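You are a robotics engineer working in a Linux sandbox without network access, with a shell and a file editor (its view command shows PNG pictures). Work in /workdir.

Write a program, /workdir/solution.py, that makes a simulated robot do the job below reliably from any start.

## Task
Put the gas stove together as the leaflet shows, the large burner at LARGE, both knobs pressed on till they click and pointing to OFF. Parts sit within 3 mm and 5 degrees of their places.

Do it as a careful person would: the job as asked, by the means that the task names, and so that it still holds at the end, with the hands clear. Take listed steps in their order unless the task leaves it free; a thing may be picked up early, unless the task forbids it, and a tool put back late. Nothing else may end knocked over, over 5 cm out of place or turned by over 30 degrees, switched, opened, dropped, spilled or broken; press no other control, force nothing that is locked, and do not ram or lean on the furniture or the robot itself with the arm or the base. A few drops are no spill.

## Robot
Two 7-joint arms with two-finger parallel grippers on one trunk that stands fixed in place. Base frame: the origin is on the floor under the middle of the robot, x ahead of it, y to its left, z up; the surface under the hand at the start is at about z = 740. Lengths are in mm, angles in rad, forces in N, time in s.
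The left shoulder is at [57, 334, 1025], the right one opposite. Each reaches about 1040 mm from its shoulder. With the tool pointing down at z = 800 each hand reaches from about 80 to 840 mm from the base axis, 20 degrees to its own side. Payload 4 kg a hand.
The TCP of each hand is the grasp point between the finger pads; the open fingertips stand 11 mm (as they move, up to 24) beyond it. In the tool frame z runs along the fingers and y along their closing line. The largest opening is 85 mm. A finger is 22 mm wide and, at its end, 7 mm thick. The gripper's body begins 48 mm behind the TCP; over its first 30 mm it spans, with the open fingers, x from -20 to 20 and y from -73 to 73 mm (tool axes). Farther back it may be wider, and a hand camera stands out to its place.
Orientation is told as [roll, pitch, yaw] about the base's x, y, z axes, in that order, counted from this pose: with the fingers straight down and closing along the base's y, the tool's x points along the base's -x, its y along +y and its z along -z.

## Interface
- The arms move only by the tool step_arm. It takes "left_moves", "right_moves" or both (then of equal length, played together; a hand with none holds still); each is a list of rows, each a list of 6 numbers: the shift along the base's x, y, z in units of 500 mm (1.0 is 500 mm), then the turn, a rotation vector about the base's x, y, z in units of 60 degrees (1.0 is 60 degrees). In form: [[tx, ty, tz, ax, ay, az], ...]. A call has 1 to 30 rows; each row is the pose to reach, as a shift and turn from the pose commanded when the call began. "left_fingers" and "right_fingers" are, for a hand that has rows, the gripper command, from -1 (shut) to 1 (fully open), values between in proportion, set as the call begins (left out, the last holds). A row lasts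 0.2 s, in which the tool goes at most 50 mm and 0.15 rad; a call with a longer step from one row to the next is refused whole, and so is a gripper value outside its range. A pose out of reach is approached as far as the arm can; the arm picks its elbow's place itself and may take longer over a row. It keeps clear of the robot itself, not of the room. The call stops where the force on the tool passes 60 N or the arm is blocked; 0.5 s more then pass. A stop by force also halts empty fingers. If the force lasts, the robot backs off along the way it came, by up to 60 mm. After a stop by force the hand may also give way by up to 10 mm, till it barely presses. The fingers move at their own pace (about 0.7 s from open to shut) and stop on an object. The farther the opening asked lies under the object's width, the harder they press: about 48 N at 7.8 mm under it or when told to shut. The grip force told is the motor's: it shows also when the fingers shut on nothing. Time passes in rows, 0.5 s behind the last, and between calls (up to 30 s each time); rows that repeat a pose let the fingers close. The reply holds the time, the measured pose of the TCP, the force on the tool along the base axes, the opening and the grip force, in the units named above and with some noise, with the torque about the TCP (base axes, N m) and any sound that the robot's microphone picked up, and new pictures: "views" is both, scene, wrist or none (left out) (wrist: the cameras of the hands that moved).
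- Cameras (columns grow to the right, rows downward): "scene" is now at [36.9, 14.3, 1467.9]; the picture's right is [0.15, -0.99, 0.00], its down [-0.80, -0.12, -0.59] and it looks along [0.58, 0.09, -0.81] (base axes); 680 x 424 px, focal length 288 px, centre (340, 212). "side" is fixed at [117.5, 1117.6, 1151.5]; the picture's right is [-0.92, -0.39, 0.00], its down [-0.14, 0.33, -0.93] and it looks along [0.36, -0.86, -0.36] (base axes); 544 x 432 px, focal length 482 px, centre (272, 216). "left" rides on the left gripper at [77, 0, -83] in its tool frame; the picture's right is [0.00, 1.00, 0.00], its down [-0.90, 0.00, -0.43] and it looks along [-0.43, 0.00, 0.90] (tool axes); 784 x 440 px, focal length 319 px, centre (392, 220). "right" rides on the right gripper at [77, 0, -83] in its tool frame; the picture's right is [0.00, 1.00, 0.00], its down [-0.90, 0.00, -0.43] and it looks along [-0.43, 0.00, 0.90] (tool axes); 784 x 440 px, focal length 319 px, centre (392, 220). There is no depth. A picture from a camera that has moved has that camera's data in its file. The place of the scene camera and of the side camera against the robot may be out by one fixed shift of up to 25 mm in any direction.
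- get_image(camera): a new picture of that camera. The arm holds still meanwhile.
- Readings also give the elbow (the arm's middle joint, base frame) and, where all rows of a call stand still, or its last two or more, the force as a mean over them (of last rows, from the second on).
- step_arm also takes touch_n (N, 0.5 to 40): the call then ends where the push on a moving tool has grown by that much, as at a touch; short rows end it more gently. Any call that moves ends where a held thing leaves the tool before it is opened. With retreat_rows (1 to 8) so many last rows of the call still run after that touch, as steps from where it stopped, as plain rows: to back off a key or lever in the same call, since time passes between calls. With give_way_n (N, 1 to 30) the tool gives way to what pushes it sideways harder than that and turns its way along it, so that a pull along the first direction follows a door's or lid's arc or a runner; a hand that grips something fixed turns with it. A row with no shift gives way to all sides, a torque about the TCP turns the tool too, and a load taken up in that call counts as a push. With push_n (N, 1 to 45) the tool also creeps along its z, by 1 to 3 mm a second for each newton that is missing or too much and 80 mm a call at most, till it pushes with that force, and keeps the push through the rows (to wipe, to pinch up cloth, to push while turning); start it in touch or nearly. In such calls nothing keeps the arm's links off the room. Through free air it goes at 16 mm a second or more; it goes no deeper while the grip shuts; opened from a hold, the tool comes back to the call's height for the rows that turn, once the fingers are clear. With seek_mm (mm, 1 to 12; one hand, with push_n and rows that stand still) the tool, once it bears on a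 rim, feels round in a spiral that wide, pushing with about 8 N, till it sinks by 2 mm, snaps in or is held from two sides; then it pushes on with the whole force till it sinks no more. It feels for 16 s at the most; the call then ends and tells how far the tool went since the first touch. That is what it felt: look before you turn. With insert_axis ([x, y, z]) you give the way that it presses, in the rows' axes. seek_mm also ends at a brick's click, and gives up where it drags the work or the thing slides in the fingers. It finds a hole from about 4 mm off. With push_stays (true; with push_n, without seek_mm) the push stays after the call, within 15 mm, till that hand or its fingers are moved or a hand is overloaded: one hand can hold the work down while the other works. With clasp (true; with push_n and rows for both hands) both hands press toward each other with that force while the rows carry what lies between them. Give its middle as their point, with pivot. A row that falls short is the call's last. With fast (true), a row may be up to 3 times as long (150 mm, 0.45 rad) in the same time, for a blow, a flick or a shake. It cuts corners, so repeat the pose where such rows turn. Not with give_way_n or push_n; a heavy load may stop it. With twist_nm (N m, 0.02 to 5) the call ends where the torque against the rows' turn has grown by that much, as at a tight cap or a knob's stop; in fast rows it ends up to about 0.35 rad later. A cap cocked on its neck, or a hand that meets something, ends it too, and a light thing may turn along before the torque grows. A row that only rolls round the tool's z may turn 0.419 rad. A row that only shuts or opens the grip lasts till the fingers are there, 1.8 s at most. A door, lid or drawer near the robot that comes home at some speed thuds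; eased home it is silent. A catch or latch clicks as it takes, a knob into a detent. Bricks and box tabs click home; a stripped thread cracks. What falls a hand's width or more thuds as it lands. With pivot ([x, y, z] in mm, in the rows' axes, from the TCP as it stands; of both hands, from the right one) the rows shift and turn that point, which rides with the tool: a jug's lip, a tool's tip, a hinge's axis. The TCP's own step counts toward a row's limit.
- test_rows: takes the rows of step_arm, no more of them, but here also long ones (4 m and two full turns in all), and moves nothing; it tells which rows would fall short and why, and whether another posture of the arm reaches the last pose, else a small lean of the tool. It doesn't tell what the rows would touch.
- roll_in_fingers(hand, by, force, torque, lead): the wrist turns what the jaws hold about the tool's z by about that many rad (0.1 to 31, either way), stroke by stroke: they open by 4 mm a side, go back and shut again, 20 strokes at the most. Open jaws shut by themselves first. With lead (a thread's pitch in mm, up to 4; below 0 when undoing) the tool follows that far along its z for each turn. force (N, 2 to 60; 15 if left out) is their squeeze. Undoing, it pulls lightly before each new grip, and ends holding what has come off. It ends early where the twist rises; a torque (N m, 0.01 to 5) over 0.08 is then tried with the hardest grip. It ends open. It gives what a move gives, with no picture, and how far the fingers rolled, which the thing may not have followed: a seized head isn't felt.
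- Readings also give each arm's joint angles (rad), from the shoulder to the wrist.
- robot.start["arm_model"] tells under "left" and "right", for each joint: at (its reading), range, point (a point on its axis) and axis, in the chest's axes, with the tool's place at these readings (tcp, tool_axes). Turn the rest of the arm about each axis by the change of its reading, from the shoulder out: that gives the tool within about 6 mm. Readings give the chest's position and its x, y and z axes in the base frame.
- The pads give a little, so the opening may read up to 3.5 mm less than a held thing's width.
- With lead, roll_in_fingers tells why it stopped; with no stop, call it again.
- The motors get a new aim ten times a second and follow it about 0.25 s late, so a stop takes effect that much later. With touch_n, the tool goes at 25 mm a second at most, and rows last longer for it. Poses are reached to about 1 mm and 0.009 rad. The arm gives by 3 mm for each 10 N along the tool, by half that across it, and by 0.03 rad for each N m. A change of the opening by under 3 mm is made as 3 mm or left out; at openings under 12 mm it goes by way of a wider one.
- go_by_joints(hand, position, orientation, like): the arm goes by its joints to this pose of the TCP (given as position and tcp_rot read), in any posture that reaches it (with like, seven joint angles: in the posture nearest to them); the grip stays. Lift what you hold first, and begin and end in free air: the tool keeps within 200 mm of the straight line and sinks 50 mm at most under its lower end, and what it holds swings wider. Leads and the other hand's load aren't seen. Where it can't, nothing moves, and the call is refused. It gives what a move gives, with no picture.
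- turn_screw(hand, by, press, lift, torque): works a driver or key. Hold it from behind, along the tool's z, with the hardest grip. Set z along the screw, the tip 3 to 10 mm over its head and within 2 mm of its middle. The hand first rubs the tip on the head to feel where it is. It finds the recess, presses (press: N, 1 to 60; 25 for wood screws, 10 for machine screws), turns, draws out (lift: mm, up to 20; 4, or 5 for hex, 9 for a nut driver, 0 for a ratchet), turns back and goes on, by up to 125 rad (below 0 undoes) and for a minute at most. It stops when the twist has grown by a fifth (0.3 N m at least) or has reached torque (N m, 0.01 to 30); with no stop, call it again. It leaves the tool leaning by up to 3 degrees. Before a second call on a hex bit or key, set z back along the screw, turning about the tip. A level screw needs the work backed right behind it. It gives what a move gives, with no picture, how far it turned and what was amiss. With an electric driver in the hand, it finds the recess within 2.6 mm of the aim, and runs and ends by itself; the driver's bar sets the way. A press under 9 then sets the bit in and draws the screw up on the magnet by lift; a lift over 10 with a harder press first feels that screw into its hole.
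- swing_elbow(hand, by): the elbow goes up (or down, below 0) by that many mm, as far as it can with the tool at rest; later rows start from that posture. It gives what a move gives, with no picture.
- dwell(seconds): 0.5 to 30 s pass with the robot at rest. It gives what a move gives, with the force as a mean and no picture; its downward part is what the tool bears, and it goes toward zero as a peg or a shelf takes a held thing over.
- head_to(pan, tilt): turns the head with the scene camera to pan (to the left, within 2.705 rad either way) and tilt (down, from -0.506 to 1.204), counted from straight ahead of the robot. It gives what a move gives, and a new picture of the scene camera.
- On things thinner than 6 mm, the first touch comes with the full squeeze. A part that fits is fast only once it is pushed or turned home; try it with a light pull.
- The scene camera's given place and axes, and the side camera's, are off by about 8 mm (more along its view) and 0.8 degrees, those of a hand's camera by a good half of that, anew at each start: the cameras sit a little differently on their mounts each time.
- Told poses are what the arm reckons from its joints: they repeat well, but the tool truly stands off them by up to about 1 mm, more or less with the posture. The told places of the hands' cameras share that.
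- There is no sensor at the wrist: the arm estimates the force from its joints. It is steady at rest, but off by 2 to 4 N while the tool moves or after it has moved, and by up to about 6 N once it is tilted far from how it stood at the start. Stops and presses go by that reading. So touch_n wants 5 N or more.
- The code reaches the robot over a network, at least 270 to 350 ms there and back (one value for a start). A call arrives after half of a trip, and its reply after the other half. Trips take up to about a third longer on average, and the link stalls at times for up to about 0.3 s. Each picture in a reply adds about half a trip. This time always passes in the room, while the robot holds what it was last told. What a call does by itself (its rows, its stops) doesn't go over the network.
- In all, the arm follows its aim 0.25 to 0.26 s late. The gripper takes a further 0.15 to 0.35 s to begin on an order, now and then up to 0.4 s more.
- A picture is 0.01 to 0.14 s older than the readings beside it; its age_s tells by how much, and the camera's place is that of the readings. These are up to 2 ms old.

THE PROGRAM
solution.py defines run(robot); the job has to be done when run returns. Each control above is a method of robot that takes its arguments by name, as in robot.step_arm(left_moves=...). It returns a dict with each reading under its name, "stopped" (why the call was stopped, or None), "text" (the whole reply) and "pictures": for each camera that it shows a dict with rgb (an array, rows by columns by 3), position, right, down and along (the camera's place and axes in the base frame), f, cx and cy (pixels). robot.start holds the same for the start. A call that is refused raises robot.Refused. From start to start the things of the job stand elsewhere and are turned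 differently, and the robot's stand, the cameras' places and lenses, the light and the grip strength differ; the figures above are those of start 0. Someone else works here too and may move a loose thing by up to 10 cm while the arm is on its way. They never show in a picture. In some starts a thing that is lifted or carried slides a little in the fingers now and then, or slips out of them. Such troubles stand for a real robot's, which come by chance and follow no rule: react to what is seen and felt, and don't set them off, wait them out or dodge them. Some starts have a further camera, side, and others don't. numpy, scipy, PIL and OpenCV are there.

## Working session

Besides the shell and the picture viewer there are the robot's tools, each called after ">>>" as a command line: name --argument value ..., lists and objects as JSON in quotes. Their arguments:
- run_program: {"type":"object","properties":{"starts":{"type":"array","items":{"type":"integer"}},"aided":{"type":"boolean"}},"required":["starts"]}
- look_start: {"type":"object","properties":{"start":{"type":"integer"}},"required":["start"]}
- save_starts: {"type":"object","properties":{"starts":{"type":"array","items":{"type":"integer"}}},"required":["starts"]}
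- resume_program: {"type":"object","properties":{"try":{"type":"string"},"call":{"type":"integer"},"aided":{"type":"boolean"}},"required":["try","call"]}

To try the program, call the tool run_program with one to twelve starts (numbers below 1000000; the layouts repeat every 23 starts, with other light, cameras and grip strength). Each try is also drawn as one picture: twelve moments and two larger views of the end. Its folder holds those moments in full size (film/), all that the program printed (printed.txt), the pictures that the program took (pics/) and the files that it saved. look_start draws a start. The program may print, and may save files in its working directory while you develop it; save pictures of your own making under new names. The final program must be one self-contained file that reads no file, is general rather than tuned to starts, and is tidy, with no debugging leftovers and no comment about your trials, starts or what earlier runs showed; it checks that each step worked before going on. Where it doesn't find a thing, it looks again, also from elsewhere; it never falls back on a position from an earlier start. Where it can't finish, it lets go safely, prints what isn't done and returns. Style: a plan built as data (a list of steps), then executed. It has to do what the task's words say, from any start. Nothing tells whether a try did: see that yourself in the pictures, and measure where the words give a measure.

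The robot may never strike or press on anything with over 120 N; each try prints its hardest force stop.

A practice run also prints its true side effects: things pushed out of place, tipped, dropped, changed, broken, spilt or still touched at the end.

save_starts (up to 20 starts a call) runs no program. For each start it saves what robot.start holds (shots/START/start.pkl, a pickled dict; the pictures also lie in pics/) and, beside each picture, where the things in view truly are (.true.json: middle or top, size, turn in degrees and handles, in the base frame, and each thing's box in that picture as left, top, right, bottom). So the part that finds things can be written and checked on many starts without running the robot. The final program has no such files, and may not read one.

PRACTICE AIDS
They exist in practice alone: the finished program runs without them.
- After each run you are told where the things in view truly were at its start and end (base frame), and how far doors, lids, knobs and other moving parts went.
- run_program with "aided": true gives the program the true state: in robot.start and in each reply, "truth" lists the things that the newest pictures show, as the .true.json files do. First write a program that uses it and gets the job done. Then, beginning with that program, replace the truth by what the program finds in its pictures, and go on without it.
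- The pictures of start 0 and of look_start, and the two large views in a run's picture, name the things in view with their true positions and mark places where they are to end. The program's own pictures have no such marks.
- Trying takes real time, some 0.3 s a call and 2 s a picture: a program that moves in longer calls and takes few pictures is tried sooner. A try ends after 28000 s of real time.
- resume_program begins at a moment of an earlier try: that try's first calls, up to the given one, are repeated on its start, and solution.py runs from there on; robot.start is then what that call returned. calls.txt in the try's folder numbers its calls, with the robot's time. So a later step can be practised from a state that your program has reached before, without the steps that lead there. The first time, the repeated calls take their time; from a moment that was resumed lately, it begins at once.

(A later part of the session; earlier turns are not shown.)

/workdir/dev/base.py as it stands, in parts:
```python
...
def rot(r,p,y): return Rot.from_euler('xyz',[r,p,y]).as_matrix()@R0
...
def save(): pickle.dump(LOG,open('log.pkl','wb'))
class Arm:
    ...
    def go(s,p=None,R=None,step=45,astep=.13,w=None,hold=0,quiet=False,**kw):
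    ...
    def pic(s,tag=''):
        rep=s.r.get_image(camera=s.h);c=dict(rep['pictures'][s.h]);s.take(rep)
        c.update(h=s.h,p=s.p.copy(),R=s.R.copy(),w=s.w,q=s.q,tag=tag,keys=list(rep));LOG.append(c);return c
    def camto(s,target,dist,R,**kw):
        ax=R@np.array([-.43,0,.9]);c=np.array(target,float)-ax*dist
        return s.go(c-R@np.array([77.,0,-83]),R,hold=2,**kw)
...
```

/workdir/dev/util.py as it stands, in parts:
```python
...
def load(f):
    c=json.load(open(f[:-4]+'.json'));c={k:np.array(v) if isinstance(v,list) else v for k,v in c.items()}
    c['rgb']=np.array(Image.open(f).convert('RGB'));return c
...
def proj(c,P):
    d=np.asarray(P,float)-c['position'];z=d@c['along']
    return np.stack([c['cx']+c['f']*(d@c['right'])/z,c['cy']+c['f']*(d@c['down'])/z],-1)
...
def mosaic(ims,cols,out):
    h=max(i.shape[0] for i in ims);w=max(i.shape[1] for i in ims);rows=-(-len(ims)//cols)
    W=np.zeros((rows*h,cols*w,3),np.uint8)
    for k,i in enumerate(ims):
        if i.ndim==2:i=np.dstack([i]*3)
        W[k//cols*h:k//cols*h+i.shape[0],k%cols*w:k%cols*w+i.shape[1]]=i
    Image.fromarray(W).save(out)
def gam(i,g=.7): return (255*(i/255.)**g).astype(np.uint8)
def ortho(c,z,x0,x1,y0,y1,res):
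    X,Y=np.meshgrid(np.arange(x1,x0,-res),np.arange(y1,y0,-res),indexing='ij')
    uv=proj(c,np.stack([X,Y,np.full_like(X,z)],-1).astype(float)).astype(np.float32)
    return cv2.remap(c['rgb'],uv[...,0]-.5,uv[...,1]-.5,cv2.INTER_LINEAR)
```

>>> run_program --starts '[0]'

```text
start 0: the program ran to its end; ended at 200 s after 115 calls; force stops 0; side effects: none; picture: runs/005_start0/film.png
truly, at the start (base frame, mm): gas stove middle [509.0, 102.0, 785.0], turned -87.0 degrees; drip tray middle [376.0, 486.0, 747.0], turned -92.0 degrees; large burner cup middle [400.0, 628.0, 757.0], turned -108.0 degrees; large flame ring middle [482.0, -455.0, 747.0], turned -86.0 degrees; centre burner middle [736.0, 430.0, 757.0], turned 128.0 degrees; pan support middle [580.0, 484.0, 773.0], turned -89.0 degrees; large burner lid middle [574.0, 713.0, 745.0], turned 147.0 degrees; knob ring middle [577.0, 609.0, 744.0], turned -96.0 degrees; drip tray middle [418.0, -269.0, 747.0], turned -82.0 degrees; small burner cup middle [366.0, -443.0, 757.0], turned -152.0 degrees; small flame ring middle [446.0, 729.0, 747.0], turned 17.0 degrees; centre burner middle [857.0, -116.0, 757.0], turned 90.0 degrees; pan support middle [629.0, -308.0, 773.0], turned -90.0 degrees; small burner lid middle [590.0, -511.0, 745.0], turned 155.0 degrees; knob ring middle [907.0, -290.0, 744.0], turned 50.0 degrees; stove knob middle [812.0, 493.0, 754.0], turned -174.0 degrees
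truly, at the end (base frame, mm): gas stove middle [509.0, 102.0, 785.0], turned -87.0 degrees; drip tray middle [376.0, 486.0, 747.0], turned -92.0 degrees; large burner cup middle [400.0, 628.0, 757.0], turned -108.0 degrees; large flame ring middle [482.0, -455.0, 747.0], turned -86.0 degrees; centre burner middle [736.0, 430.0, 757.0], turned 128.0 degrees; pan support middle [580.0, 484.0, 773.0], turned -89.0 degrees; large burner lid middle [574.0, 713.0, 745.0], turned 147.0 degrees; knob ring middle [577.0, 609.0, 744.0], turned -96.0 degrees; drip tray middle [418.0, -269.0, 747.0], turned -82.0 degrees; small burner cup middle [366.0, -443.0, 757.0], turned -152.0 degrees; small flame ring middle [446.0, 729.0, 747.0], turned 17.0 degrees; centre burner middle [857.0, -116.0, 757.0], turned 90.0 degrees; pan support middle [629.0, -308.0, 773.0], turned -90.0 degrees; small burner lid middle [590.0, -511.0, 745.0], turned 155.0 degrees; knob ring middle [907.0, -290.0, 744.0], turned 50.0 degrees; stove knob middle [812.0, 493.0, 754.0], turned -174.0 degrees
he tool got"]
  after [690.3 600.  756.2] [ 0.99 -0.32 -0.73]
touch 55.1 [689.4 600.2 760. ] [-1.1  0.5 -0.1] stopped in row 11 (left hand): the force on the tool changed by as much as was asked; the commanded pose now lies on the row's line, as far along as the tool got ["left joints allow a turn about the tool's z of: [0.175, -6.283]", "stopped in row 11 (left hand): the force on the tool changed by as much as was asked; the commanded pose now lies on the row's line, as far along as the tool got"]
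  after [689.7 600.1 760. ] [-0.76  0.43 -0.73]
touch 40.3 [690.5 600.  762.1] [-0.4  0.   0.3] stopped in row 11 (left hand): the force on the tool changed by as much as was asked; the commanded pose now lies on the row's line, as far along as the tool got ["left joints allow a turn about the tool's z of: [0.175, -6.283]", "stopped in row 11 (left hand): the force on the tool changed by as much as was asked; the commanded pose now lies on the row's line, as far along as the tool got"]
  after [690.7 600.  762.1] [ 0.13 -0.07 -0.4 ]
touch 25.2 [689.9 599.9 763.8] [1.1 0.3 1.1] stopped in row 9 (left hand): the force on the tool changed by as much as was asked; the commanded pose now lies on the row's line, as far along as the tool got ["left joints allow a turn about the tool's z of: [0.175, -6.283]", "stopped in row 9 (left hand): the force on the tool changed by as much as was asked; the commanded pose now lies on the row's line, as far along as the tool got"]
  after [690.1 599.9 763.9] [1.59 0.34 0.43]
touch 12.5 [690.  600.6 764.3] [0.5 1.6 0.3] stopped in row 10 (left hand): the force on the tool changed by as much as was asked; the commanded pose now lies on the row's line, as far along as the tool got ["left joints allow a turn about the tool's z of: [0.175, -6.283]", "stopped in row 10 (left hand): the force on the tool changed by as much as was asked; the commanded pose now lies on the row's line, as far along as the tool got"]
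  after [689.6 600.  764.3] [0.47 1.57 0.25]
touch 0.0 [689.8 599.8 763.9] [-1.7  0.2  0.8] stopped in row 9 (left hand): the force on the tool changed by as much as was asked; the commanded pose now lies on the row's line, as far along as the tool got ["left joints allow a turn about the tool's z of: [0.175, -6.283]", "stopped in row 9 (left hand): the force on the tool changed by as much as was asked; the commanded pose now lies on the row's line, as far along as the tool got"]
  after [690.  599.8 763.9] [-1.35  0.19  0.16]
```

```bash
cd /workdir; ls runs/005_start0; cut -c1-130 runs/005_start0/printed.txt | head -42; cd dev; python3 -c "
from util import *
import pickle
L=pickle.load(open('../runs/005_start0/log.pkl','rb'))
for c in L[:20]:
    R=c['R'];print(c['h'],(R.T@(c['position']-c['p'])).round(1),(R.T@c['along']).round(4),(R.T@c['right']).round(4),c['age_s'])
G=[c for c in L if c['tag']=='grip']
ims=[]
for c in [G[0],G[3],G[6],G[7]]:
    # resample to the plane through the tool axis facing the camera, in tool mm
    n=c['along'].copy();R=c['oR'];ax=R[:,1] if abs(R[:,1]@n)<.5 else R[:,0]
    A,Z=np.meshgrid(np.arange(-130,130,.65),np.arange(-260,40,.65))
    P=c['op']+A[...,None]*ax+Z[...,None]*R[:,2]
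    uv=proj(c,P).astype(np.float32);o=gam(cv2.remap(c['rgb'],uv[...,0]-.5,uv[...,1]-.5,cv2.INTER_CUBIC),.55).copy()
    for a in range(-120,130,20): cv2.line(o,(int((a+130)/.65),0),(int((a+130)/.65),999),(255,0,0) if a==0 else (0,160,255),1)
    for z in range(-240,40,20): cv2.line(o,(0,int((z+260)/.65)),(999,int((z+260)/.65)),(255,0,0) if z==0 else (0,160,255),1)
    ims.append(o)
mosaic(ims,4,'/workdir/pics/m.png')
"
```

```text
calls.txt
film
film.png
log.pkl
pics
printed.txt
solution.py
left [462.6 199.5 924.9] [-0.39  0.68 -1.14  1.75  0.68  1.17  2.19]
left [ 465.8  200.6 1003.6] [-0.26  0.62 -0.92  1.4   0.37  1.51  2.48]
left [467.9 187.2 925.1] [-0.13  0.51 -0.67  1.72  0.36  1.03  1.67]
left [480.5 182.2 925.3] [ 0.02  0.49 -0.46  1.69  0.24  1.02  0.98]
left [ 480.5  186.7 1003.2] [-0.21  0.39 -0.56  1.61  0.01  1.14  1.22]
left [493.  187.6 925.5] [ 0.13  0.49 -0.27  1.65  0.15  1.03  0.29]
left [497.9 199.5 924.8] [ 0.23  0.47 -0.09  1.66  0.05  1.01 -0.29]
left [ 493.2  199.  1003.3] [ 0.26  0.26 -0.09  1.73  0.1   0.97 -0.34]
left [481.8 149.4 914.7] [ 0.36  0.63 -0.34  1.51  0.45  1.27  0.69]
left [420.  187.5 909.2] [ 0.1   0.28 -0.6   2.2   0.86  0.62  1.59]
right [462.   -1.1 925.8] [ 0.23  0.76 -0.85  1.4   0.57  1.24  2.01]
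right [ 466.2    0.5 1002.8] [ 0.27  0.79 -0.81  1.03  0.38  1.62  2.2 ]
right [467.1  12.6 925.7] [ 0.39  0.7  -0.56  1.36  0.38  1.19  1.36]
right [480.9  17.2 924.9] [ 0.49  0.69 -0.36  1.31  0.24  1.19  0.68]
right [ 480.1   13.9 1003.9] [ 0.33  0.55 -0.46  1.34  0.09  1.17  0.81]
right [493.7  12.  924.3] [ 0.57  0.68 -0.17  1.28  0.11  1.19 -0.  ]
right [497.    1.3 925.4] [ 0.65  0.66  0.    1.31 -0.    1.17 -0.6 ]
right [ 493.8   -0.6 1003.2] [ 0.75  0.48  0.05  1.38  0.11  1.12 -0.7 ]
right [482.   51.4 914.4] [ 0.74  0.92 -0.24  0.9   0.36  1.59  0.58]
right [419.9  11.8 909.3] [ 0.65  0.54 -0.48  1.77  0.82  0.93  1.36]
85 85.3 None
70 70.5 None
55 55.1 None
40 40.3 None
25 25.2 None
12 12.5 None
0 0.0 None
85 85.3 None
70 70.5 None
55 55.1 None
40 40.3 None
25 25.2 None
12 12.5 None
0 0.0 None
touch 85.3 [689.7 600.4 750.8] [-0.2 -0.1  2. ] stopped in row 16 (left hand): the force on the tool changed by as much as was ask
  after [689.8 600.5 750.9] [0.   0.19 1.53]
touch 70.5 [690.1 600.1 756.1] [ 0.7 -0.3 -0.2] stopped in row 14 (left hand): the force on the tool changed by as much as was ask
  after [690.3 600.  756.2] [ 0.99 -0.32 -0.73]
touch 55.1 [689.4 600.2 760. ] [-1.1  0.5 -0.1] stopped in row 11 (left hand): the force on the tool changed by as much as was ask
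  after [689.7 600.1 760. ] [-0.76  0.43 -0.73]
touch 40.3 [690.5 600.  762.1] [-0.4  0.   0.3] stopped in row 11 (left hand): the force on the tool changed by as much as was ask
  after [690.7 600.  762.1] [ 0.13 -0.07 -0.4 ]
left [ 76.2   0.2 -83.4] [-4.318e-01 -8.000e-04  9.019e-01] [3.e-04 1.e+00 1.e-03] 0.025
left [ 75.8  -0.2 -83.2] [-4.309e-01 -3.000e-04  9.024e-01] [-0.e+00  1.e+00  2.e-04] 0.023
left [ 76.    0.1 -83.2] [-4.304e-01 -1.000e-04  9.026e-01] [-4.e-04  1.e+00 -1.e-04] 0.045
left [ 76.1   0.  -83. ] [-4.300e-01 -5.000e-04  9.029e-01] [-9.e-04  1.e+00  2.e-04] 0.043
left [ 76.    0.  -83.2] [-0.4303 -0.0019  0.9027] [-4.e-04  1.e+00  2.e-03] 0.021
left [ 76.   -0.3 -83.5] [-4.279e-01  3.000e-04  9.038e-01] [-1.e-04  1.e+00 -4.e-04] 0.019
left [ 76.2   0.5 -83.3] [-4.294e-01  1.000e-04  9.031e-01] [-2.0000e-04  1.0001e+00 -3.0000e-04] 0.045
left [ 76.3  -0.2 -82.7] [-4.297e-01  7.000e-04  9.030e-01] [-3.e-04  1.e+00 -1.e-03] 0.022
left [ 75.6  -0.2 -83.5] [-4.286e-01 -1.000e-04  9.035e-01] [4.e-04 1.e+00 4.e-04] 0.018
left [ 76.    0.  -83.4] [-0.431   0.001   0.9024] [ 1.2e-03  1.0e+00 -7.0e-04] 0.044
right [ 77.    1.8 -82.7] [-0.4313 -0.0016  0.9022] [-0.0013  1.      0.001 ] 0.02
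right [ 77.    1.2 -82.7] [-4.309e-01 -5.000e-04  9.023e-01] [-1.3e-03  1.0e+00 -1.0e-04] 0.021
right [ 76.8   1.3 -82.9] [-4.312e-01  2.000e-04  9.023e-01] [-1.e-04  1.e+00 -2.e-04] 0.016
right [ 77.    1.  -82.9] [-4.303e-01  9.000e-04  9.027e-01] [ 1.e-03  1.e+00 -4.e-04] 0.031
right [ 77.1   1.5 -82.8] [-4.313e-01  6.000e-04  9.023e-01] [ 1.1e-03  1.0e+00 -2.0e-04] 0.042
right [ 76.6   1.  -83.1] [-0.4283  0.0017  0.9036] [-0.      1.     -0.0019] 0.027
right [ 77.3   1.4 -82.7] [-0.4302  0.0018  0.9028] [ 4.0e-04  1.0e+00 -1.8e-03] 0.033
right [ 77.1   1.1 -82.7] [-0.4298  0.0016  0.903 ] [ 0.001   1.     -0.0014] 0.044
right [ 77.    1.3 -82.8] [-4.307e-01  3.000e-04  9.025e-01] [-8.e-04  1.e+00 -8.e-04] 0.046
right [ 76.9   1.7 -82.7] [-4.325e-01  1.000e-04  9.017e-01] [-2.e-04  1.e+00 -3.e-04] 0.025
```

View /workdir/pics/m.png

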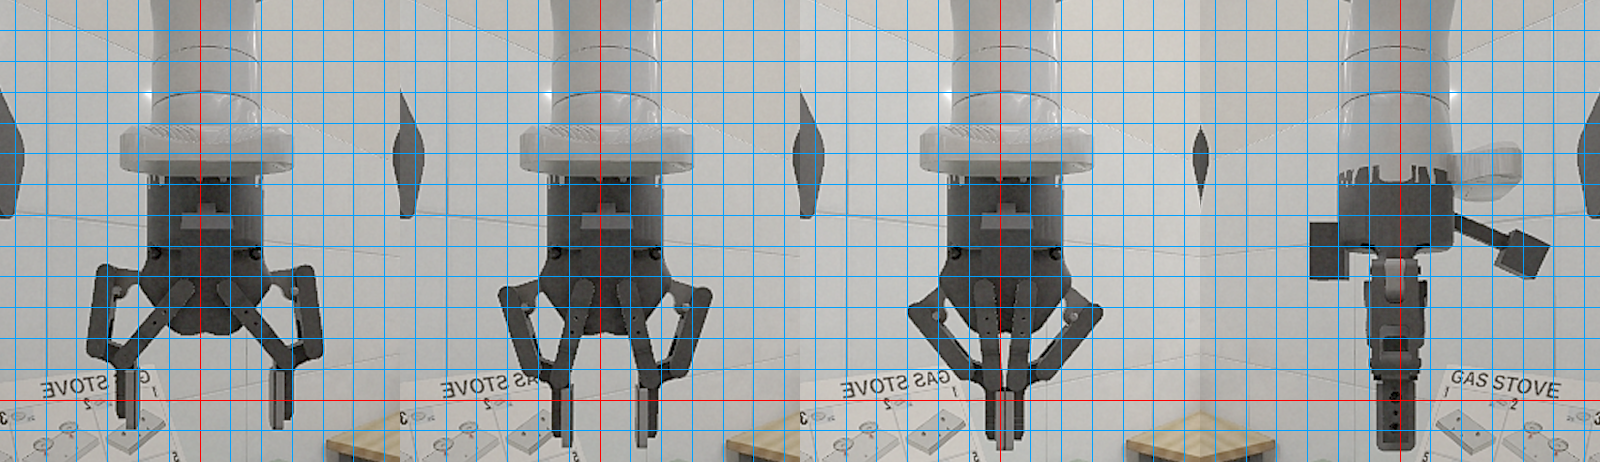

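```bash
cd /workdir/dev; cat > cal1.py <<'E'
from util import *
import pickle
from scipy.optimize import least_squares
from scipy.spatial.transform import Rotation as Rot
np.set_printoptions(precision=2,suppress=True,linewidth=200)
L=[c for c in pickle.load(open('../runs/005_start0/log.pkl','rb')) if c['tag']=='cal']
def patch(c,P,half,res):
    a=np.arange(-half,half+1e-6,res);X,Y=np.meshgrid(a,a,indexing='ij')
    uv=proj(c,np.stack([X+P[0],Y+P[1],X*0+P[2]],-1)).astype(np.float32)
    ok=(uv[...,0]>1)&(uv[...,0]<783)&(uv[...,1]>1)&(uv[...,1]<439)
    return cv2.remap(c['rgb'],uv[...,0]-.5,uv[...,1]-.5,cv2.INTER_LINEAR),X,Y,ok
if __name__=='__main__':
    ims=[gam(ortho(L[i],800,320.,680.,-180.,390.,.75)) for i in (1,14)]
    mosaic(ims,2,'/workdir/pics/m.png')
E
python3 cal1.py
```

```text
(no output)
```

View /workdir/pics/m.png

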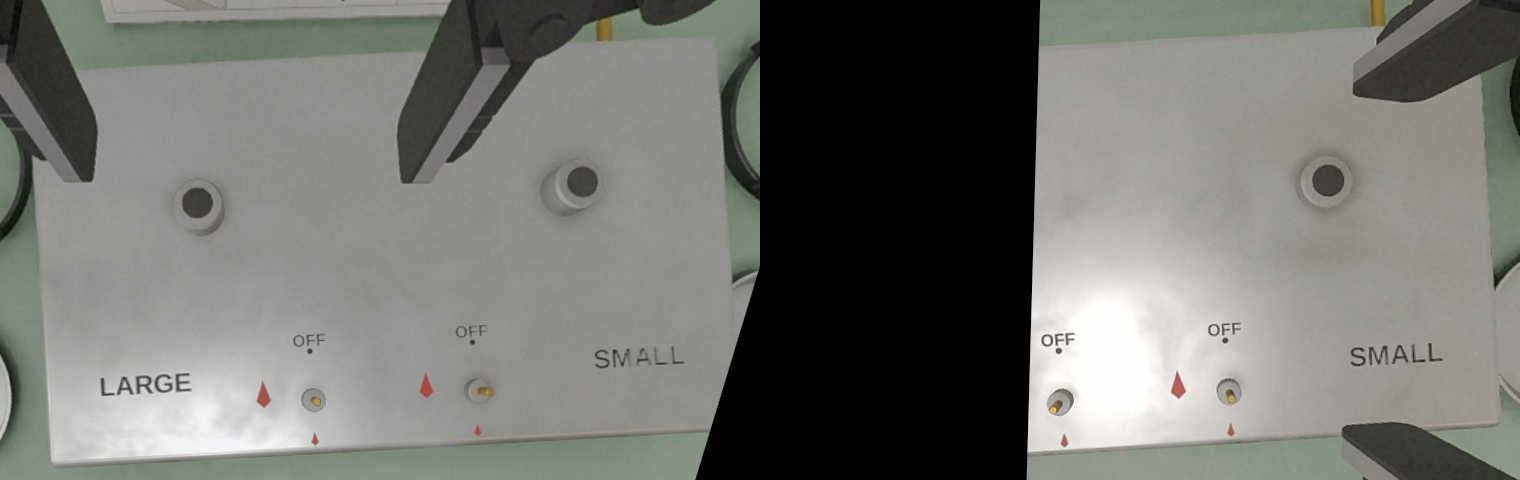

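```bash
cd /workdir/dev; cat > cal2.py <<'E'
from cal1 import *
def px(u,v,z=800): return np.array([680-v*.75,390-u*.75,z])
F={'dL':(px(198,204),'k',11),'dS':(px(570,190),'k',11),'oL':(px(310,351),'k',2),'oS':(px(472,342),'k',2),'RL':(px(263,395),'r',6),'RS':(px(426,387),'r',6),'rL':(px(315,440),'r',3),'rS':(px(478,431),'r',3)}
names=list(F);P0=np.array([F[n][0] for n in names]);P0[:2,2]=820
def fix(c,x):
    M=np.stack([c['right'],c['down'],c['along']],1);M2=M@Rot.from_rotvec(x[3:]).as_matrix()
    d=dict(c);d.update(position=c['position']+M@x[:3],right=M2[:,0],down=M2[:,1],along=M2[:,2]);return d
def feat(c,P,kind,r,slack):
    im,X,Y,ok=patch(c,P,r*1.8+slack,.25)
    if not ok.all(): return
    im=im.astype(np.float32)
    v=-im[...,1] if kind=='k' else im[...,0]-im[...,1]
    bg=np.median(v);hi=cv2.GaussianBlur(v,(0,0),1.5).max()
    if hi-bg<15: return
    m=(cv2.GaussianBlur(v,(0,0),1)>(bg+hi)/2).astype(np.uint8)
    n,lab,st,cen=cv2.connectedComponentsWithStats(m);best=None
    for i in range(1,n):
        x,y,w,h,a=st[i]
        if x==0 or y==0 or x+w==m.shape[1] or y+h==m.shape[0]: continue
        a=a/16
        if not .5<a/(np.pi*r*r)<1.8: continue
        if kind=='k' and a/(w*h/16)<.7: continue
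        p=np.array([X[lab==i].mean(),Y[lab==i].mean()])
        if best is None or np.linalg.norm(p)<np.linalg.norm(best[0]): best=(p,a)
    if best: return np.r_[P[:2]+best[0],P[2]],best[1]
for h in ('left','right'):
    C=[c for c in L if c['h']==h];x=np.zeros(6);P=P0.copy()
    for it,slack in enumerate((14,6,3)):
        obs=[];ar={}
        for i,c in enumerate(C):
            cc=fix(c,x)
            for j,n in enumerate(names):
                if it==0 and n[0]=='o': continue
                f=feat(cc,P[j],F[n][1],F[n][2],slack)
                if f: obs.append((i,j,proj(cc,f[0])));ar.setdefault(n,[]).append(f[1])
        def res(t):
            Q=t[6:].reshape(-1,3);cs=[fix(c,t[:6]) for c in C]
            return np.r_[np.concatenate([proj(cs[i],Q[j])-uv for i,j,uv in obs]),t[:3]/30,t[3:6]/.05,(Q-P0).ravel()/200]
        s=least_squares(res,np.r_[x,P.ravel()],loss='soft_l1',f_scale=.5);x=s.x[:6];P=s.x[6:].reshape(-1,3)
        r=s.fun[:2*len(obs)].reshape(-1,2)
    print(h,len(obs),'rms',np.sqrt((r**2).mean()),'t',x[:3],'r(deg)',np.degrees(x[3:]))
    print('sd',np.sqrt(np.diag(np.linalg.inv(s.jac.T@s.jac)))[:6]*.3*[1,1,1,57,57,57])
    for i in range(len(C)): print('  ',i,[ (names[j],*r[k].round(1).tolist()) for k,(a,j,_) in enumerate(obs) if a==i][:5])
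    o=(P[0]+P[1])/2;ey=(P[0]-P[1]);ey[2]=0;ey/=np.linalg.norm(ey);ex=np.array([ey[1],-ey[0],0])
    print('origin',o,np.degrees(np.arctan2(ex[1],ex[0])))
    for j,n in enumerate(names): print(n,P[j],np.array([(P[j]-o)@ex,(P[j]-o)@ey]),np.sqrt(np.mean(ar.get(n,[0]))/np.pi).round(2))
    pickle.dump((x,P),open(f'cal_{h}.pkl','wb'))
E
python3 cal2.py
```

```text
left 56 rms 0.1503697958725069 t [-2.23 -2.28 -4.82] r(deg) [-0.59  0.04 -0.22]
sd [0.17 0.27 0.5  0.05 0.04 0.1 ]
   0 [('dL', -0.0, -0.0), ('dS', -0.1, -0.0), ('oL', 0.2, 0.0), ('oS', -0.1, -0.0), ('RL', 0.1, 0.0)]
   1 [('dL', 0.0, -0.2), ('dS', 0.0, 0.0), ('oL', 0.1, -0.0), ('oS', 0.1, -0.1), ('RL', 0.1, 0.0)]
   2 [('dL', -0.4, 0.1), ('oL', -0.3, -0.0), ('RL', -0.3, -0.0)]
   3 [('dL', -0.0, 0.2), ('oL', 0.1, 0.1), ('RL', 0.1, 0.1), ('rL', 0.0, 0.2)]
   4 [('dL', -0.0, -0.2), ('oL', -0.1, -0.2), ('oS', -0.0, -0.3), ('RL', -0.2, -0.2), ('RS', -0.0, -0.3)]
   5 [('dL', -0.0, -0.0), ('oL', 0.0, -0.0), ('oS', 0.1, -0.1), ('RL', 0.0, -0.1), ('RS', 0.1, 0.1)]
   6 [('dL', -0.3, 0.1), ('oL', -0.2, 0.1), ('oS', -0.2, -0.0), ('RL', -0.2, 0.2), ('rL', -0.1, 0.2)]
   7 [('dL', 0.1, 0.3), ('dS', -0.0, -0.0), ('oL', 0.1, 0.2), ('oS', 0.0, 0.2), ('RL', 0.1, 0.2)]
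   8 [('dL', -0.1, -0.0), ('oL', 0.2, -0.3), ('RL', 0.1, -0.3), ('rL', 0.3, -0.2)]
   9 [('dL', -0.1, -0.2), ('oL', 0.2, 0.1), ('oS', 0.2, 0.1), ('RL', 0.2, 0.1), ('RS', 0.2, -0.0)]
origin [527.03 102.99 826.02] 3.4262207086236205
dL [518.97 237.55 826.14] [  0.   134.79] 10.73
dS [535.09 -31.56 825.9 ] [  -0.   -134.79] 10.82
oL [416.57 156.55 810.14] [-107.06   60.06] 2.02
oS [423.6   37.05 810.2 ] [-107.18  -59.64] 1.89
RL [382.97 190.49 810.13] [-138.58   95.95] 5.49
RS [390.04  71.01 810.21] [-138.66  -23.74] 5.62
rL [351.35 152.67 810.23] [-172.4    60.08] 2.51
rS [358.33  33.2  810.33] [-172.57  -59.58] 2.59
right 52 rms 0.2496329740472348 t [-2.78  3.71  6.12] r(deg) [-0.35  0.   -0.07]
sd [0.16 0.27 0.48 0.05 0.04 0.1 ]
   0 [('dS', -0.1, 0.1), ('oL', 0.1, -0.0), ('oS', -0.0, 0.0), ('RL', 0.2, 0.1), ('RS', 0.1, -0.1)]
   1 [('dL', -0.1, -0.0), ('dS', 0.3, -0.4), ('oL', 0.1, -0.4), ('oS', 0.2, -0.3), ('RL', -0.1, -0.2)]
   2 [('dS', 0.3, 0.2), ('oS', 0.3, 0.3)]
   3 [('dS', 0.6, 0.1), ('oS', 0.5, 0.1), ('RS', 0.4, 0.0), ('rS', 0.3, 0.2)]
   4 [('dS', -0.5, -0.2), ('oL', -0.3, 0.1), ('oS', -0.2, -0.0), ('RS', -0.1, 0.1), ('rL', 0.0, 0.3)]
   5 [('dS', 0.7, -0.1), ('oL', -0.1, -0.4), ('oS', 0.1, 0.0), ('RL', 0.1, -0.1), ('RS', 0.1, 0.0)]
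   6 [('dS', 0.0, 0.3), ('oL', -0.2, 0.0), ('oS', -0.1, 0.3), ('RL', 0.0, 0.0), ('RS', -0.1, 0.2)]
   7 [('dL', -0.1, 0.0), ('dS', -0.4, 0.6), ('oL', 0.0, 0.1), ('oS', -0.2, 0.3), ('RL', 0.3, -0.0)]
   8 [('dS', 0.2, -0.2), ('oS', -0.1, -0.4), ('RS', -0.3, -0.5), ('rS', -0.2, -0.2)]
   9 [('dS', -0.5, -0.4), ('oL', -0.6, 0.0), ('oS', -0.5, 0.0), ('RS', -0.5, 0.3)]
origin [527.14 102.06 825.3 ] 3.5550786608881584
dL [518.84 235.6  825.33] [  0.  133.8] 10.67
dS [535.44 -31.48 825.28] [   0.  -133.8] 10.8
oL [416.98 154.94 808.69] [-106.67   59.61] 2.07
oS [424.5   36.   809.13] [-106.53  -59.57] 2.07
RL [383.58 188.28 808.82] [-137.94   94.96] 5.51
RS [391.09  69.61 809.03] [-137.8   -23.95] 5.58
rL [352.31 150.57 808.97] [-171.48   59.25] 2.59
rS [359.73  31.78 809.16] [-171.45  -59.76] 2.59
```

```bash
cd /workdir; cat dev/base.py > solution.py; cat >> solution.py <<'E'
def tip(w): return -32.8+np.sqrt(57.15**2-(w/2-5.7)**2)
def run(robot):
    L=Arm(robot,'left');Rr=Arm(robot,'right')
    def show(A,B,sg,name,xy,d,zt,yaw,pitch=0,h=10):
        B.go([420,-sg*330,1050],rot(0,0,0))
        R=rot(0,pitch,yaw);g=np.array([*xy,740+zt+11*abs(np.sin(pitch))])-R[:,2]*tip(d)
        A.go(g+[0,0,150]-[40,0,0],R,w=min(85,d+24))
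        A.camto([*xy,740+h],150,rot(0,pitch-.25,yaw));A.pic(name+' obl')
        A.go(g+[0,0,70],R);A.pic(name+' above');A.go(g,hold=1);A.go(g,hold=1)
        A.go(w=d-5,hold=6);print(name,'width',A.w,A.rep[A.h+'_grasp_force']);A.pic(name+' held');g=A.p.copy()
        A.go(g+[0,0,200]-[60,0,0]);A.go([520,sg*250,1030],rot(0,pitch,sg*2))
        A.go([520,sg*70,1030],rot(0,pitch,sg*(.8+np.pi)))
        P=A.p+A.R[:,2]*tip(d)-[0,0,zt+11*abs(np.sin(pitch))]
        for p,dist,dz in ((-1.12,175,h/2),(-1.75,175,0)):
            B.camto(P+[0,0,dz],dist+60,rot(0,p,sg*.8));B.camto(P+[0,0,dz],dist,rot(0,p,sg*.8));c=B.pic(name+' side');c['P']=P
        B.camto(P,300,B.R);B.go([420,-sg*330,1050],rot(0,0,0))
        A.go([520,sg*250,1030],rot(0,pitch,sg*2));A.go(g+[0,0,200]-[60,0,0],R);A.go(g+[0,0,10],R);A.go(g+[0,0,-5],step=3,touch_n=6,quiet=True);A.go(w=min(85,d+24),hold=5);A.go(A.p+[-40,0,200])
    show(L,Rr,1,'cupL',(400,628),68,4,1.57,h=35)
    show(L,Rr,1,'ringS',(446,729),56,3,1.2,h=15)
    show(L,Rr,1,'lidL',(574,713),70,3,1.2,h=11)
    show(L,Rr,1,'burner',(736,430),26,15,.4,h=34)
    show(L,Rr,1,'kring',(577,609),46,1.5,1.57,h=8)
    show(L,Rr,1,'knob',(812,493),38,3,.2,-.25,h=28)
    show(Rr,L,-1,'cupS',(366,-443),56,4,-1.57,h=35)
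    show(Rr,L,-1,'lidS',(590,-511),58,3,-1.57,h=11)
    show(Rr,L,-1,'ringL',(482,-455),68,3,-.5,h=15)
    for t,d,p,y in (([629,-308,773],220,.44,-.3),([629,-308,773],240,-.5,-.8),([418,-269,747],200,-.85,-1.57-.9)):
        Rr.go([Rr.p[0],Rr.p[1],980]);Rr.camto(t,d+100,rot(0,p,y));Rr.camto(t,d,rot(0,p,y));Rr.pic('big')
    Rr.go([Rr.p[0],Rr.p[1],980]);save()
E
```

```text
(no output)
```

>>> run_program --starts '[0]'

```text
start 0: the program ran to its end; ended at 493 s after 256 calls; force stops 1, the hardest at 60 N; side effects: none; picture: runs/006_start0/film.png
truly, at the start (base frame, mm): gas stove middle [509.0, 102.0, 785.0], turned -87.0 degrees; drip tray middle [376.0, 486.0, 747.0], turned -92.0 degrees; large burner cup middle [400.0, 628.0, 757.0], turned -108.0 degrees; large flame ring middle [482.0, -455.0, 747.0], turned -86.0 degrees; centre burner middle [736.0, 430.0, 757.0], turned 128.0 degrees; pan support middle [580.0, 484.0, 773.0], turned -89.0 degrees; large burner lid middle [574.0, 713.0, 745.0], turned 147.0 degrees; knob ring middle [577.0, 609.0, 744.0], turned -96.0 degrees; drip tray middle [418.0, -269.0, 747.0], turned -82.0 degrees; small burner cup middle [366.0, -443.0, 757.0], turned -152.0 degrees; small flame ring middle [446.0, 729.0, 747.0], turned 17.0 degrees; centre burner middle [857.0, -116.0, 757.0], turned 90.0 degrees; pan support middle [629.0, -308.0, 773.0], turned -90.0 degrees; small burner lid middle [590.0, -511.0, 745.0], turned 155.0 degrees; knob ring middle [907.0, -290.0, 744.0], turned 50.0 degrees; stove knob middle [812.0, 493.0, 754.0], turned -174.0 degrees
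truly, at the end (base frame, mm): gas stove middle [509.0, 102.0, 785.0], turned -87.0 degrees; drip tray middle [376.0, 486.0, 747.0], turned -92.0 degrees; large burner cup middle [400.0, 628.0, 757.0], turned -103.0 degrees; large flame ring middle [483.0, -454.0, 747.0], turned -86.0 degrees; centre burner middle [735.0, 430.0, 757.0], turned 127.0 degrees; pan support middle [580.0, 484.0, 773.0], turned -89.0 degrees; large burner lid middle [573.0, 712.0, 745.0], turned 146.0 degrees; knob ring middle [578.0, 609.0, 744.0], turned -96.0 degrees; drip tray middle [418.0, -269.0, 747.0], turned -82.0 degrees; small burner cup middle [369.0, -444.0, 757.0], turned -149.0 degrees; small flame ring middle [468.0, 678.0, 747.0], turned 21.0 degrees; centre burner middle [857.0, -116.0, 757.0], turned 90.0 degrees; pan support middle [629.0, -308.0, 773.0], turned -90.0 degrees; small burner lid middle [599.0, -546.0, 745.0], turned -115.0 degrees; stove knob middle [812.0, 493.0, 754.0], turned -174.0 degrees; stove knob middle [730.0, -453.0, 754.0], turned -23.0 degrees
86  2.53 -0.68 -1.71  1.36] ['left hand out of reach, approached as far as the arm can: row 1 (row 1: joint 4 at its end (1 is at the shoulder); short by 24.0 mm and 0.122 rad)', "left joints allow a turn about the tool's z of: [0.175, -4.712]"]
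OFF right [ 660.04 -317.6   984.29] [ 617.  -344.3  982.5] 0.096 None [-3.06 -1.03 -2.33  0.55  2.46 -2.05 -0.03] ['right hand out of reach, approached as far as the arm can: row 5 (row 5: joint 1, 6 at its end (1 is at the shoulder); short by 7.0 mm and 0.017 rad)', "right joints allow a turn about the tool's z of: [2.967, -2.967]"]
OFF right [ 660.58 -317.77  884.54] [ 629.8 -334.1  948.9] 0.067 None [-3.07 -1.11 -2.33  0.49  2.42 -2.05 -0.05] ['right hand out of reach, approached as far as the arm can: row 2 (row 2: joint 1, 6 at its end (1 is at the shoulder); short by 37.0 mm and 0.035 rad)', "right joints allow a turn about the tool's z of: [2.967, -2.967]"]
OFF right [ 629.8 -334.1  980. ] [ 628.1 -333.6  958.6] 0.01 None [-3.06 -1.09 -2.32  0.51  2.42 -2.05 -0.04] ['right hand out of reach, approached as far as the arm can: row 1 (row 1: joint 1, 6 at its end (1 is at the shoulder); short by 22.0 mm and 0.0 rad)', "right joints allow a turn about the tool's z of: [2.967, -2.967]"]
OFF right [ 554.85 -160.23  831.35] [ 557.5 -176.7  860.6] 0.334 None [-2.53 -1.33 -2.34  0.5   2.9  -2.05 -2.28] ['right hand out of reach, approached as far as the arm can: row 12 (row 12: joint 6 at its end (1 is at the shoulder); short by 9.0 mm and 0.087 rad)', "right joints allow a turn about the tool's z of: [0.698, -5.411]"]
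OFF right [ 479.7  -219.96  804.26] [ 491.9 -211.5  815.6] 0.055 stopped in row 4 (right hand): the force on the tool passed its limit at 60 N (the readings are from after the stop); the commanded pose is now the measured one [-2.43 -1.33 -2.15  0.91  2.69 -1.89 -2.36] ["right joints allow a turn about the tool's z of: [0.873, -5.585]", 'stops so far: 1, the hardest at 60 N', 'stopped in row 4 (right hand): the force on the tool passed its limit at 60 N (the readings are from after the stop); the commanded pose is now the measured one']
OFF right [ 491.9 -211.5  980. ] [ 490.8 -212.3  948.3] 0.005 None [-2.55 -1.06 -2.52  0.83  3.06 -2.05 -2.49] ['right hand out of reach, approached as far as the arm can: row 4 (row 4: joint 5, 6 at its end (1 is at the shoulder); short by 33.0 mm and 0.0 rad)', "right joints allow a turn about the tool's z of: [0.524, -5.411]", 'stops so far: 1, the hardest at 60 N']
```

```bash
cd /workdir; cut -c1-200 runs/006_start0/printed.txt | sed 's/hand out of reach, approached as far as the arm can//' | head -32; cd dev; cat > v6.py <<'E'
from util import *
import pickle
from scipy.spatial.transform import Rotation as Rot
L=pickle.load(open('../runs/006_start0/log.pkl','rb'))
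X={h:pickle.load(open(f'cal_{h}.pkl','rb'))[0] for h in ('left','right')}
def fix(c):
    x=X[c['h']];M=np.stack([c['right'],c['down'],c['along']],1);M2=M@Rot.from_rotvec(x[3:]).as_matrix()
    d=dict(c);d.update(position=c['position']+M@x[:3],right=M2[:,0],down=M2[:,1],along=M2[:,2]);return d
L=[fix(c) for c in L]
if __name__=='__main__':
  ims=[]
  for c in L:
    if c['tag'].endswith('side'):
        u,v=proj(c,c['P']+[0,0,10]).astype(int);u=np.clip(u,90,690);v=np.clip(v,60,380)
        o=cv2.resize(gam(c['rgb'][v-60:v+60,u-85:u+85][::-1,::-1],.5),None,fx=2.2,fy=2.2,interpolation=cv2.INTER_CUBIC);cv2.putText(o,c['tag'],(5,20),0,.6,(255,0,0),2);ims.append(o)
  mosaic(ims,4,'/workdir/pics/m.png')
E
python3 v6.py
```

```text
cupL width 67.6 18.8
OFF right [434.72 -19.45 963.18] [ 459.4    5.9 1027.8] 0.411 None [-1.88 -0.66 -2.02  2.53  0.59 -1.42  2.5 ] ['right : row 2 (row 2: joint 4 at its
OFF right [468.53  15.37 998.19] [ 460.6    7.7 1026.6] 0.401 None [-1.83 -0.73 -1.94  2.53  0.59 -1.49  2.42] ['right : row 1 (row 1: joint 4 at its
OFF right [ 384.56  -70.69 1000.15] [ 460.6    7.5 1026.6] 0.0 None [-1.83 -0.73 -1.94  2.53  0.59 -1.49  2.42] ['right : row 1 (row 1: joint 4 at it
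ringS width 50.8 0.1
OFF right [434.43 -17.03 961.31] [ 460.5    9.3 1018. ] 0.411 None [-1.73 -1.17 -1.5   2.52  0.62 -1.8   1.93] ['right : row 2 (row 2: joint 4 at its
OFF right [468.25  17.79 996.32] [ 460.9   10.  1017.7] 0.397 None [-1.74 -1.19 -1.5   2.53  0.59 -1.83  1.92] ['right : row 1 (row 1: joint 4 at its
OFF right [385.47 -69.37 997.52] [ 460.9   10.2 1017.7] 0.0 None [-1.74 -1.19 -1.5   2.53  0.59 -1.83  1.92] ['right : row 1 (row 1: joint 4 at its e
lidL width 68.4 19.2
OFF right [434.79 -17.56 963.76] [ 461.2    7.8 1019.2] 0.406 None [-1.72 -1.16 -1.51  2.53  0.61 -1.79  1.94] ['right : row 2 (row 2: joint 4 at its
OFF right [468.61  17.26 998.78] [ 462.2    9.2 1019. ] 0.392 None [-1.73 -1.19 -1.5   2.53  0.58 -1.82  1.92] ['right : row 1 (row 1: joint 4 at its
OFF right [384.64 -68.67 999.  ] [ 462.1    9.4 1019. ] 0.001 None [-1.74 -1.19 -1.51  2.53  0.58 -1.82  1.92] ['right : row 1 (row 1: joint 4 at its
burner width 25.2 18.4
OFF right [434.73 -17.16 944.35] [ 460.9    9.2 1010. ] 0.422 None [-1.75 -1.   -1.69  2.53  0.61 -1.67  2.14] ['right : row 2 (row 2: joint 4 at its
OFF right [468.54  17.66 979.36] [ 462.3   10.5 1008.8] 0.404 None [-1.74 -1.22 -1.51  2.53  0.56 -1.82  1.9 ] ['right : row 1 (row 1: joint 4 at its
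OFF right [384.38 -68.25 981.91] [ 462.3   10.5 1008.7] 0.0 None [-1.74 -1.22 -1.51  2.53  0.56 -1.83  1.9 ] ['right : row 1 (row 1: joint 4 at its e
kring width 47.6 28.8
OFF right [434.59 -18.54 960.16] [ 461.6    8.5 1015.4] 0.413 None [-1.73 -1.18 -1.5   2.53  0.61 -1.8   1.93] ['right : row 2 (row 2: joint 4 at its
OFF right [468.4   16.28 995.17] [ 462.7    9.3 1015.4] 0.404 None [-1.74 -1.2  -1.5   2.53  0.59 -1.82  1.91] ['right : row 1 (row 1: joint 4 at its
OFF right [384.79 -70.16 997.72] [ 462.6    9.3 1015.3] 0.001 None [-1.74 -1.2  -1.5   2.53  0.59 -1.82  1.91] ['right : row 1 (row 1: joint 4 at its
knob width 37.7 18.5
OFF right [430.27 -21.98 954.64] [ 457.2    5.9 1020.1] 0.436 None [-1.74 -0.89 -1.71  2.53  0.67 -1.58  2.21] ['right : row 2 (row 2: joint 4 at its
OFF right [464.09  12.84 989.65] [ 458.2    6.9 1019.3] 0.42 None [-1.72 -1.13 -1.5   2.53  0.64 -1.78  1.96] ['right : row 1 (row 1: joint 4 at its 
OFF right [380.37 -73.67 995.3 ] [ 458.2    6.8 1019.3] 0.002 None [-1.72 -1.13 -1.5   2.53  0.64 -1.78  1.96] ['right : row 1 (row 1: joint 4 at its
cupS width 55.7 18.8
OFF right [ 520.  -70. 1030.] [ 519.5 -113.9 1029.7] 0.473 None [-2.14 -1.13 -1.19  1.24  1.9  -2.05 -3.06] ['right : row 12 (row 12: joint 6, 7 at i
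OFF left [434.5  -26.2  959.31] [ 452.8  -45.5 1005.4] 0.295 None [-1.81 -0.92 -2.11  2.53  0.27 -1.64  2.42] ['left : row 3 (row 3: joint 4 at its e
OFF left [468.32 -61.02 994.32] [ 453.7  -45.6 1004.8] 0.274 None [-1.82 -0.95 -2.13  2.53  0.24 -1.68  2.41] ['left : row 1 (row 1: the arm would me
OFF left [386.25  23.02 971.81] [ 453.6  -45.8 1005. ] 0.002 None [-1.82 -0.95 -2.13  2.53  0.24 -1.68  2.41] ['left : row 1 (row 1: joint 4 at its e
OFF left [ 420.  330. 1050.] [ 453.7  -45.  1005.4] 1.635 None [-1.78 -0.98 -2.05  2.53  0.25 -1.69  2.33] ['left : row 1 (row 1: joint 4 at its end 
OFF left [ 420.  330. 1050.] [ 453.6  -43.9 1005.4] 1.631 None [-1.72 -1.09 -1.9   2.53  0.26 -1.71  2.17] ['left : row 1 (row 1: joint 4 at its end 
lidS width 57.7 18.6
```

View /workdir/pics/m.png

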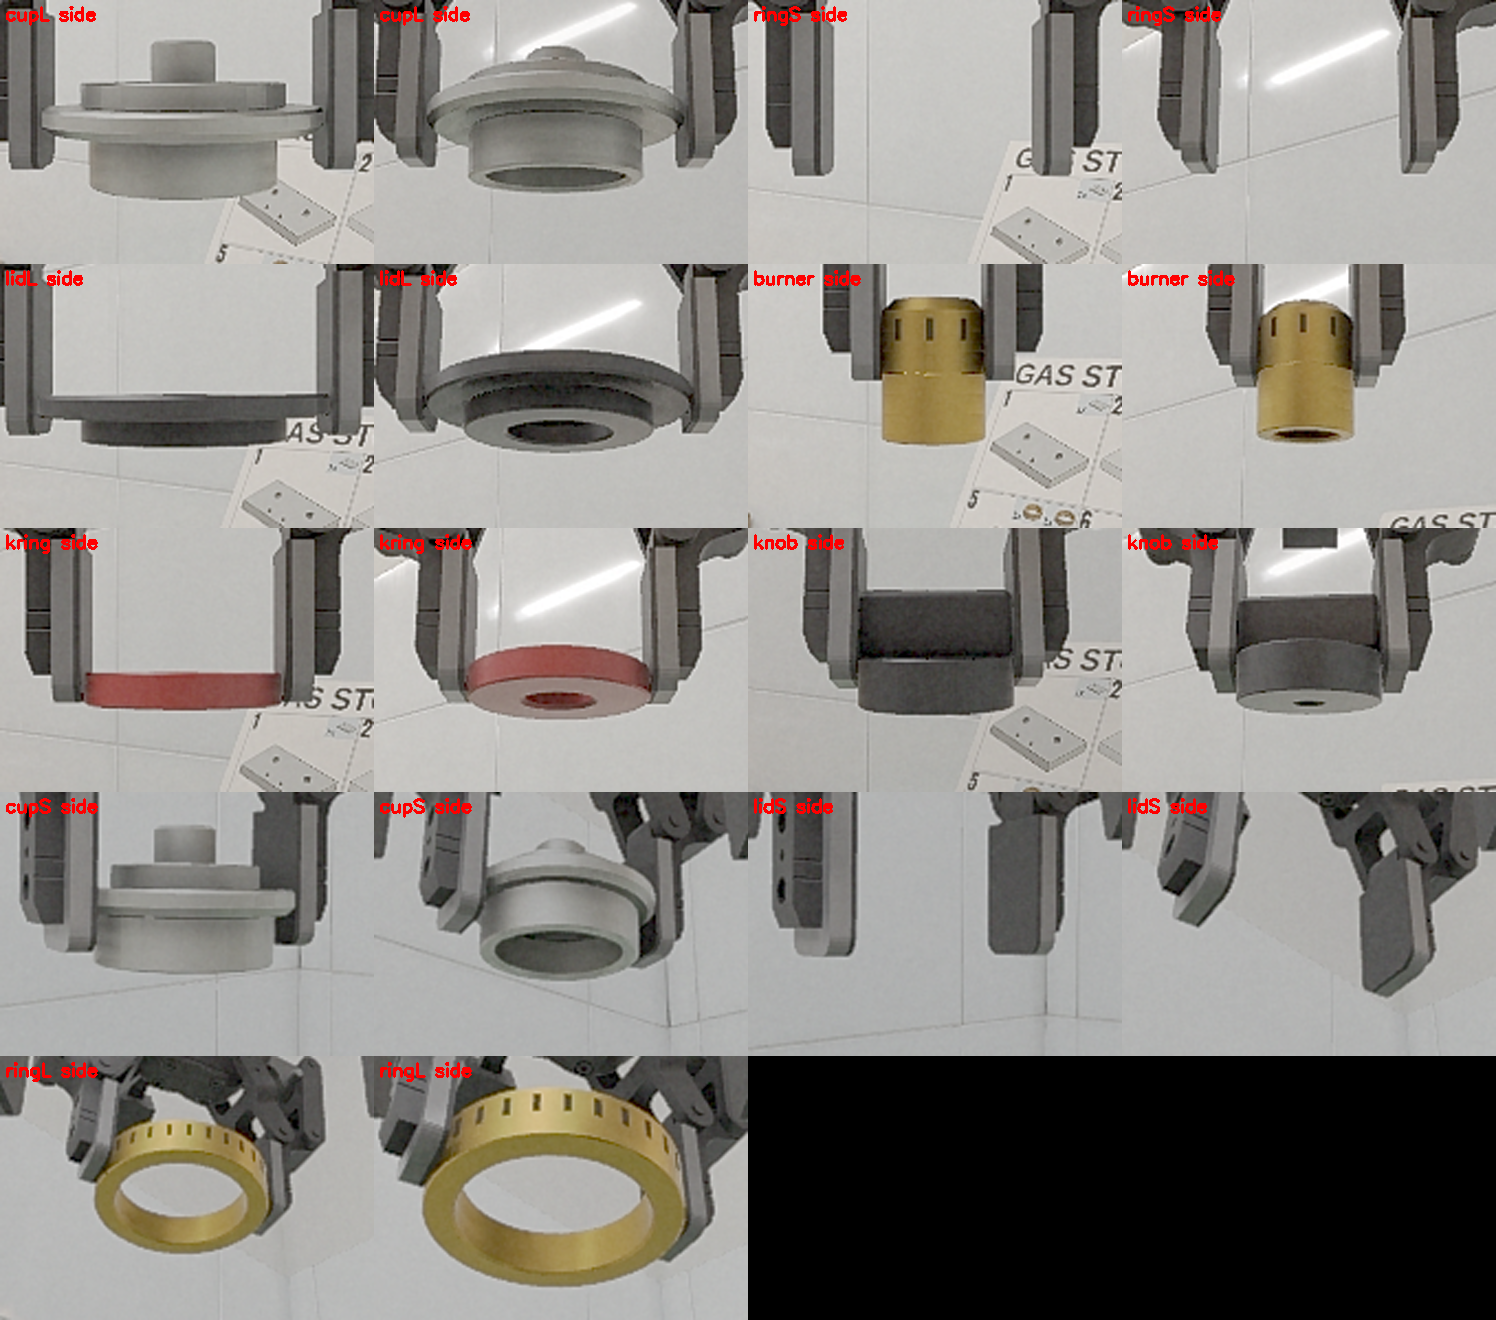

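```bash
cd /workdir/dev; python3 -c "
from v6 import *
ims=[]
for c in L:
    t=c['tag']
    if t in ('ringS obl','ringS above','ringS held','lidS held','cupL held','lidL held','burner held','kring held','knob held','knob obl','ringL held','cupS held'):
        o=gam(c['rgb'][100:400,197:587][::-1,::-1],.6).copy();cv2.putText(o,t,(5,20),0,.6,(255,0,0),2);ims.append(o)
mosaic(ims,4,'/workdir/pics/m.png')
"; grep -n -A6 "lidS width" ../runs/006_start0/printed.txt | cut -c1-250
```

```text
32:lidS width 57.7 18.6
33-OFF right [ 530.5 -510.2  962.7] [ 533.3 -510.5  955.2] 0.005 stopped in row 5 (right hand): the held thing left the tool; the commanded pose is now the measured one [-2.95 -0.78 -1.99  1.4   2.44 -1.4  -0.61] ["right joints allow a turn about the
34-OFF right [ 520.  -70. 1030.] [ 519.8 -122.9 1030.1] 0.571 None [-2.11 -0.94 -1.5   1.25  2.17 -1.81 -3.05] ['right hand out of reach, approached as far as the arm can: row 11 (row 11: the arm would meet the other arm; short by 5.0 mm and 0.052 ra
35-OFF left [434.73 -35.28 961.15] [436.9 -37.3 966.5] 0.045 None [-1.5  -2.06 -1.63  2.51 -0.49 -1.57  1.21] ["left hand out of reach, approached as far as the arm can: row 5 (row 5: the arm would meet the robot's body; short by 6.0 mm and 0.035 rad
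36-OFF left [398.26   2.06 922.41] [414.3 -14.2 939.5] 0.001 None [-1.5  -2.   -1.96  2.53 -0.76 -1.7   1.41] ["left hand out of reach, approached as far as the arm can: row 3 (row 3: the arm would meet the robot's body; short by 29.0 mm and 0.0 rad)
37-OFF left [ 420.  330. 1050.] [414.5 -14.2 939.6] 1.882 None [-1.5  -2.   -1.96  2.53 -0.76 -1.7   1.4 ] ['left hand out of reach, approached as far as the arm can: row 1 (row 1: joint 4 at its end (1 is at the shoulder); short by 24.0 mm and 0.122
38-OFF left [ 420.  330. 1050.] [414.5 -14.2 939.6] 1.881 None [-1.5  -2.   -1.96  2.53 -0.76 -1.7   1.4 ] ['left hand out of reach, approached as far as the arm can: row 1 (row 1: joint 4 at its end (1 is at the shoulder); short by 24.0 mm and 0.122
```

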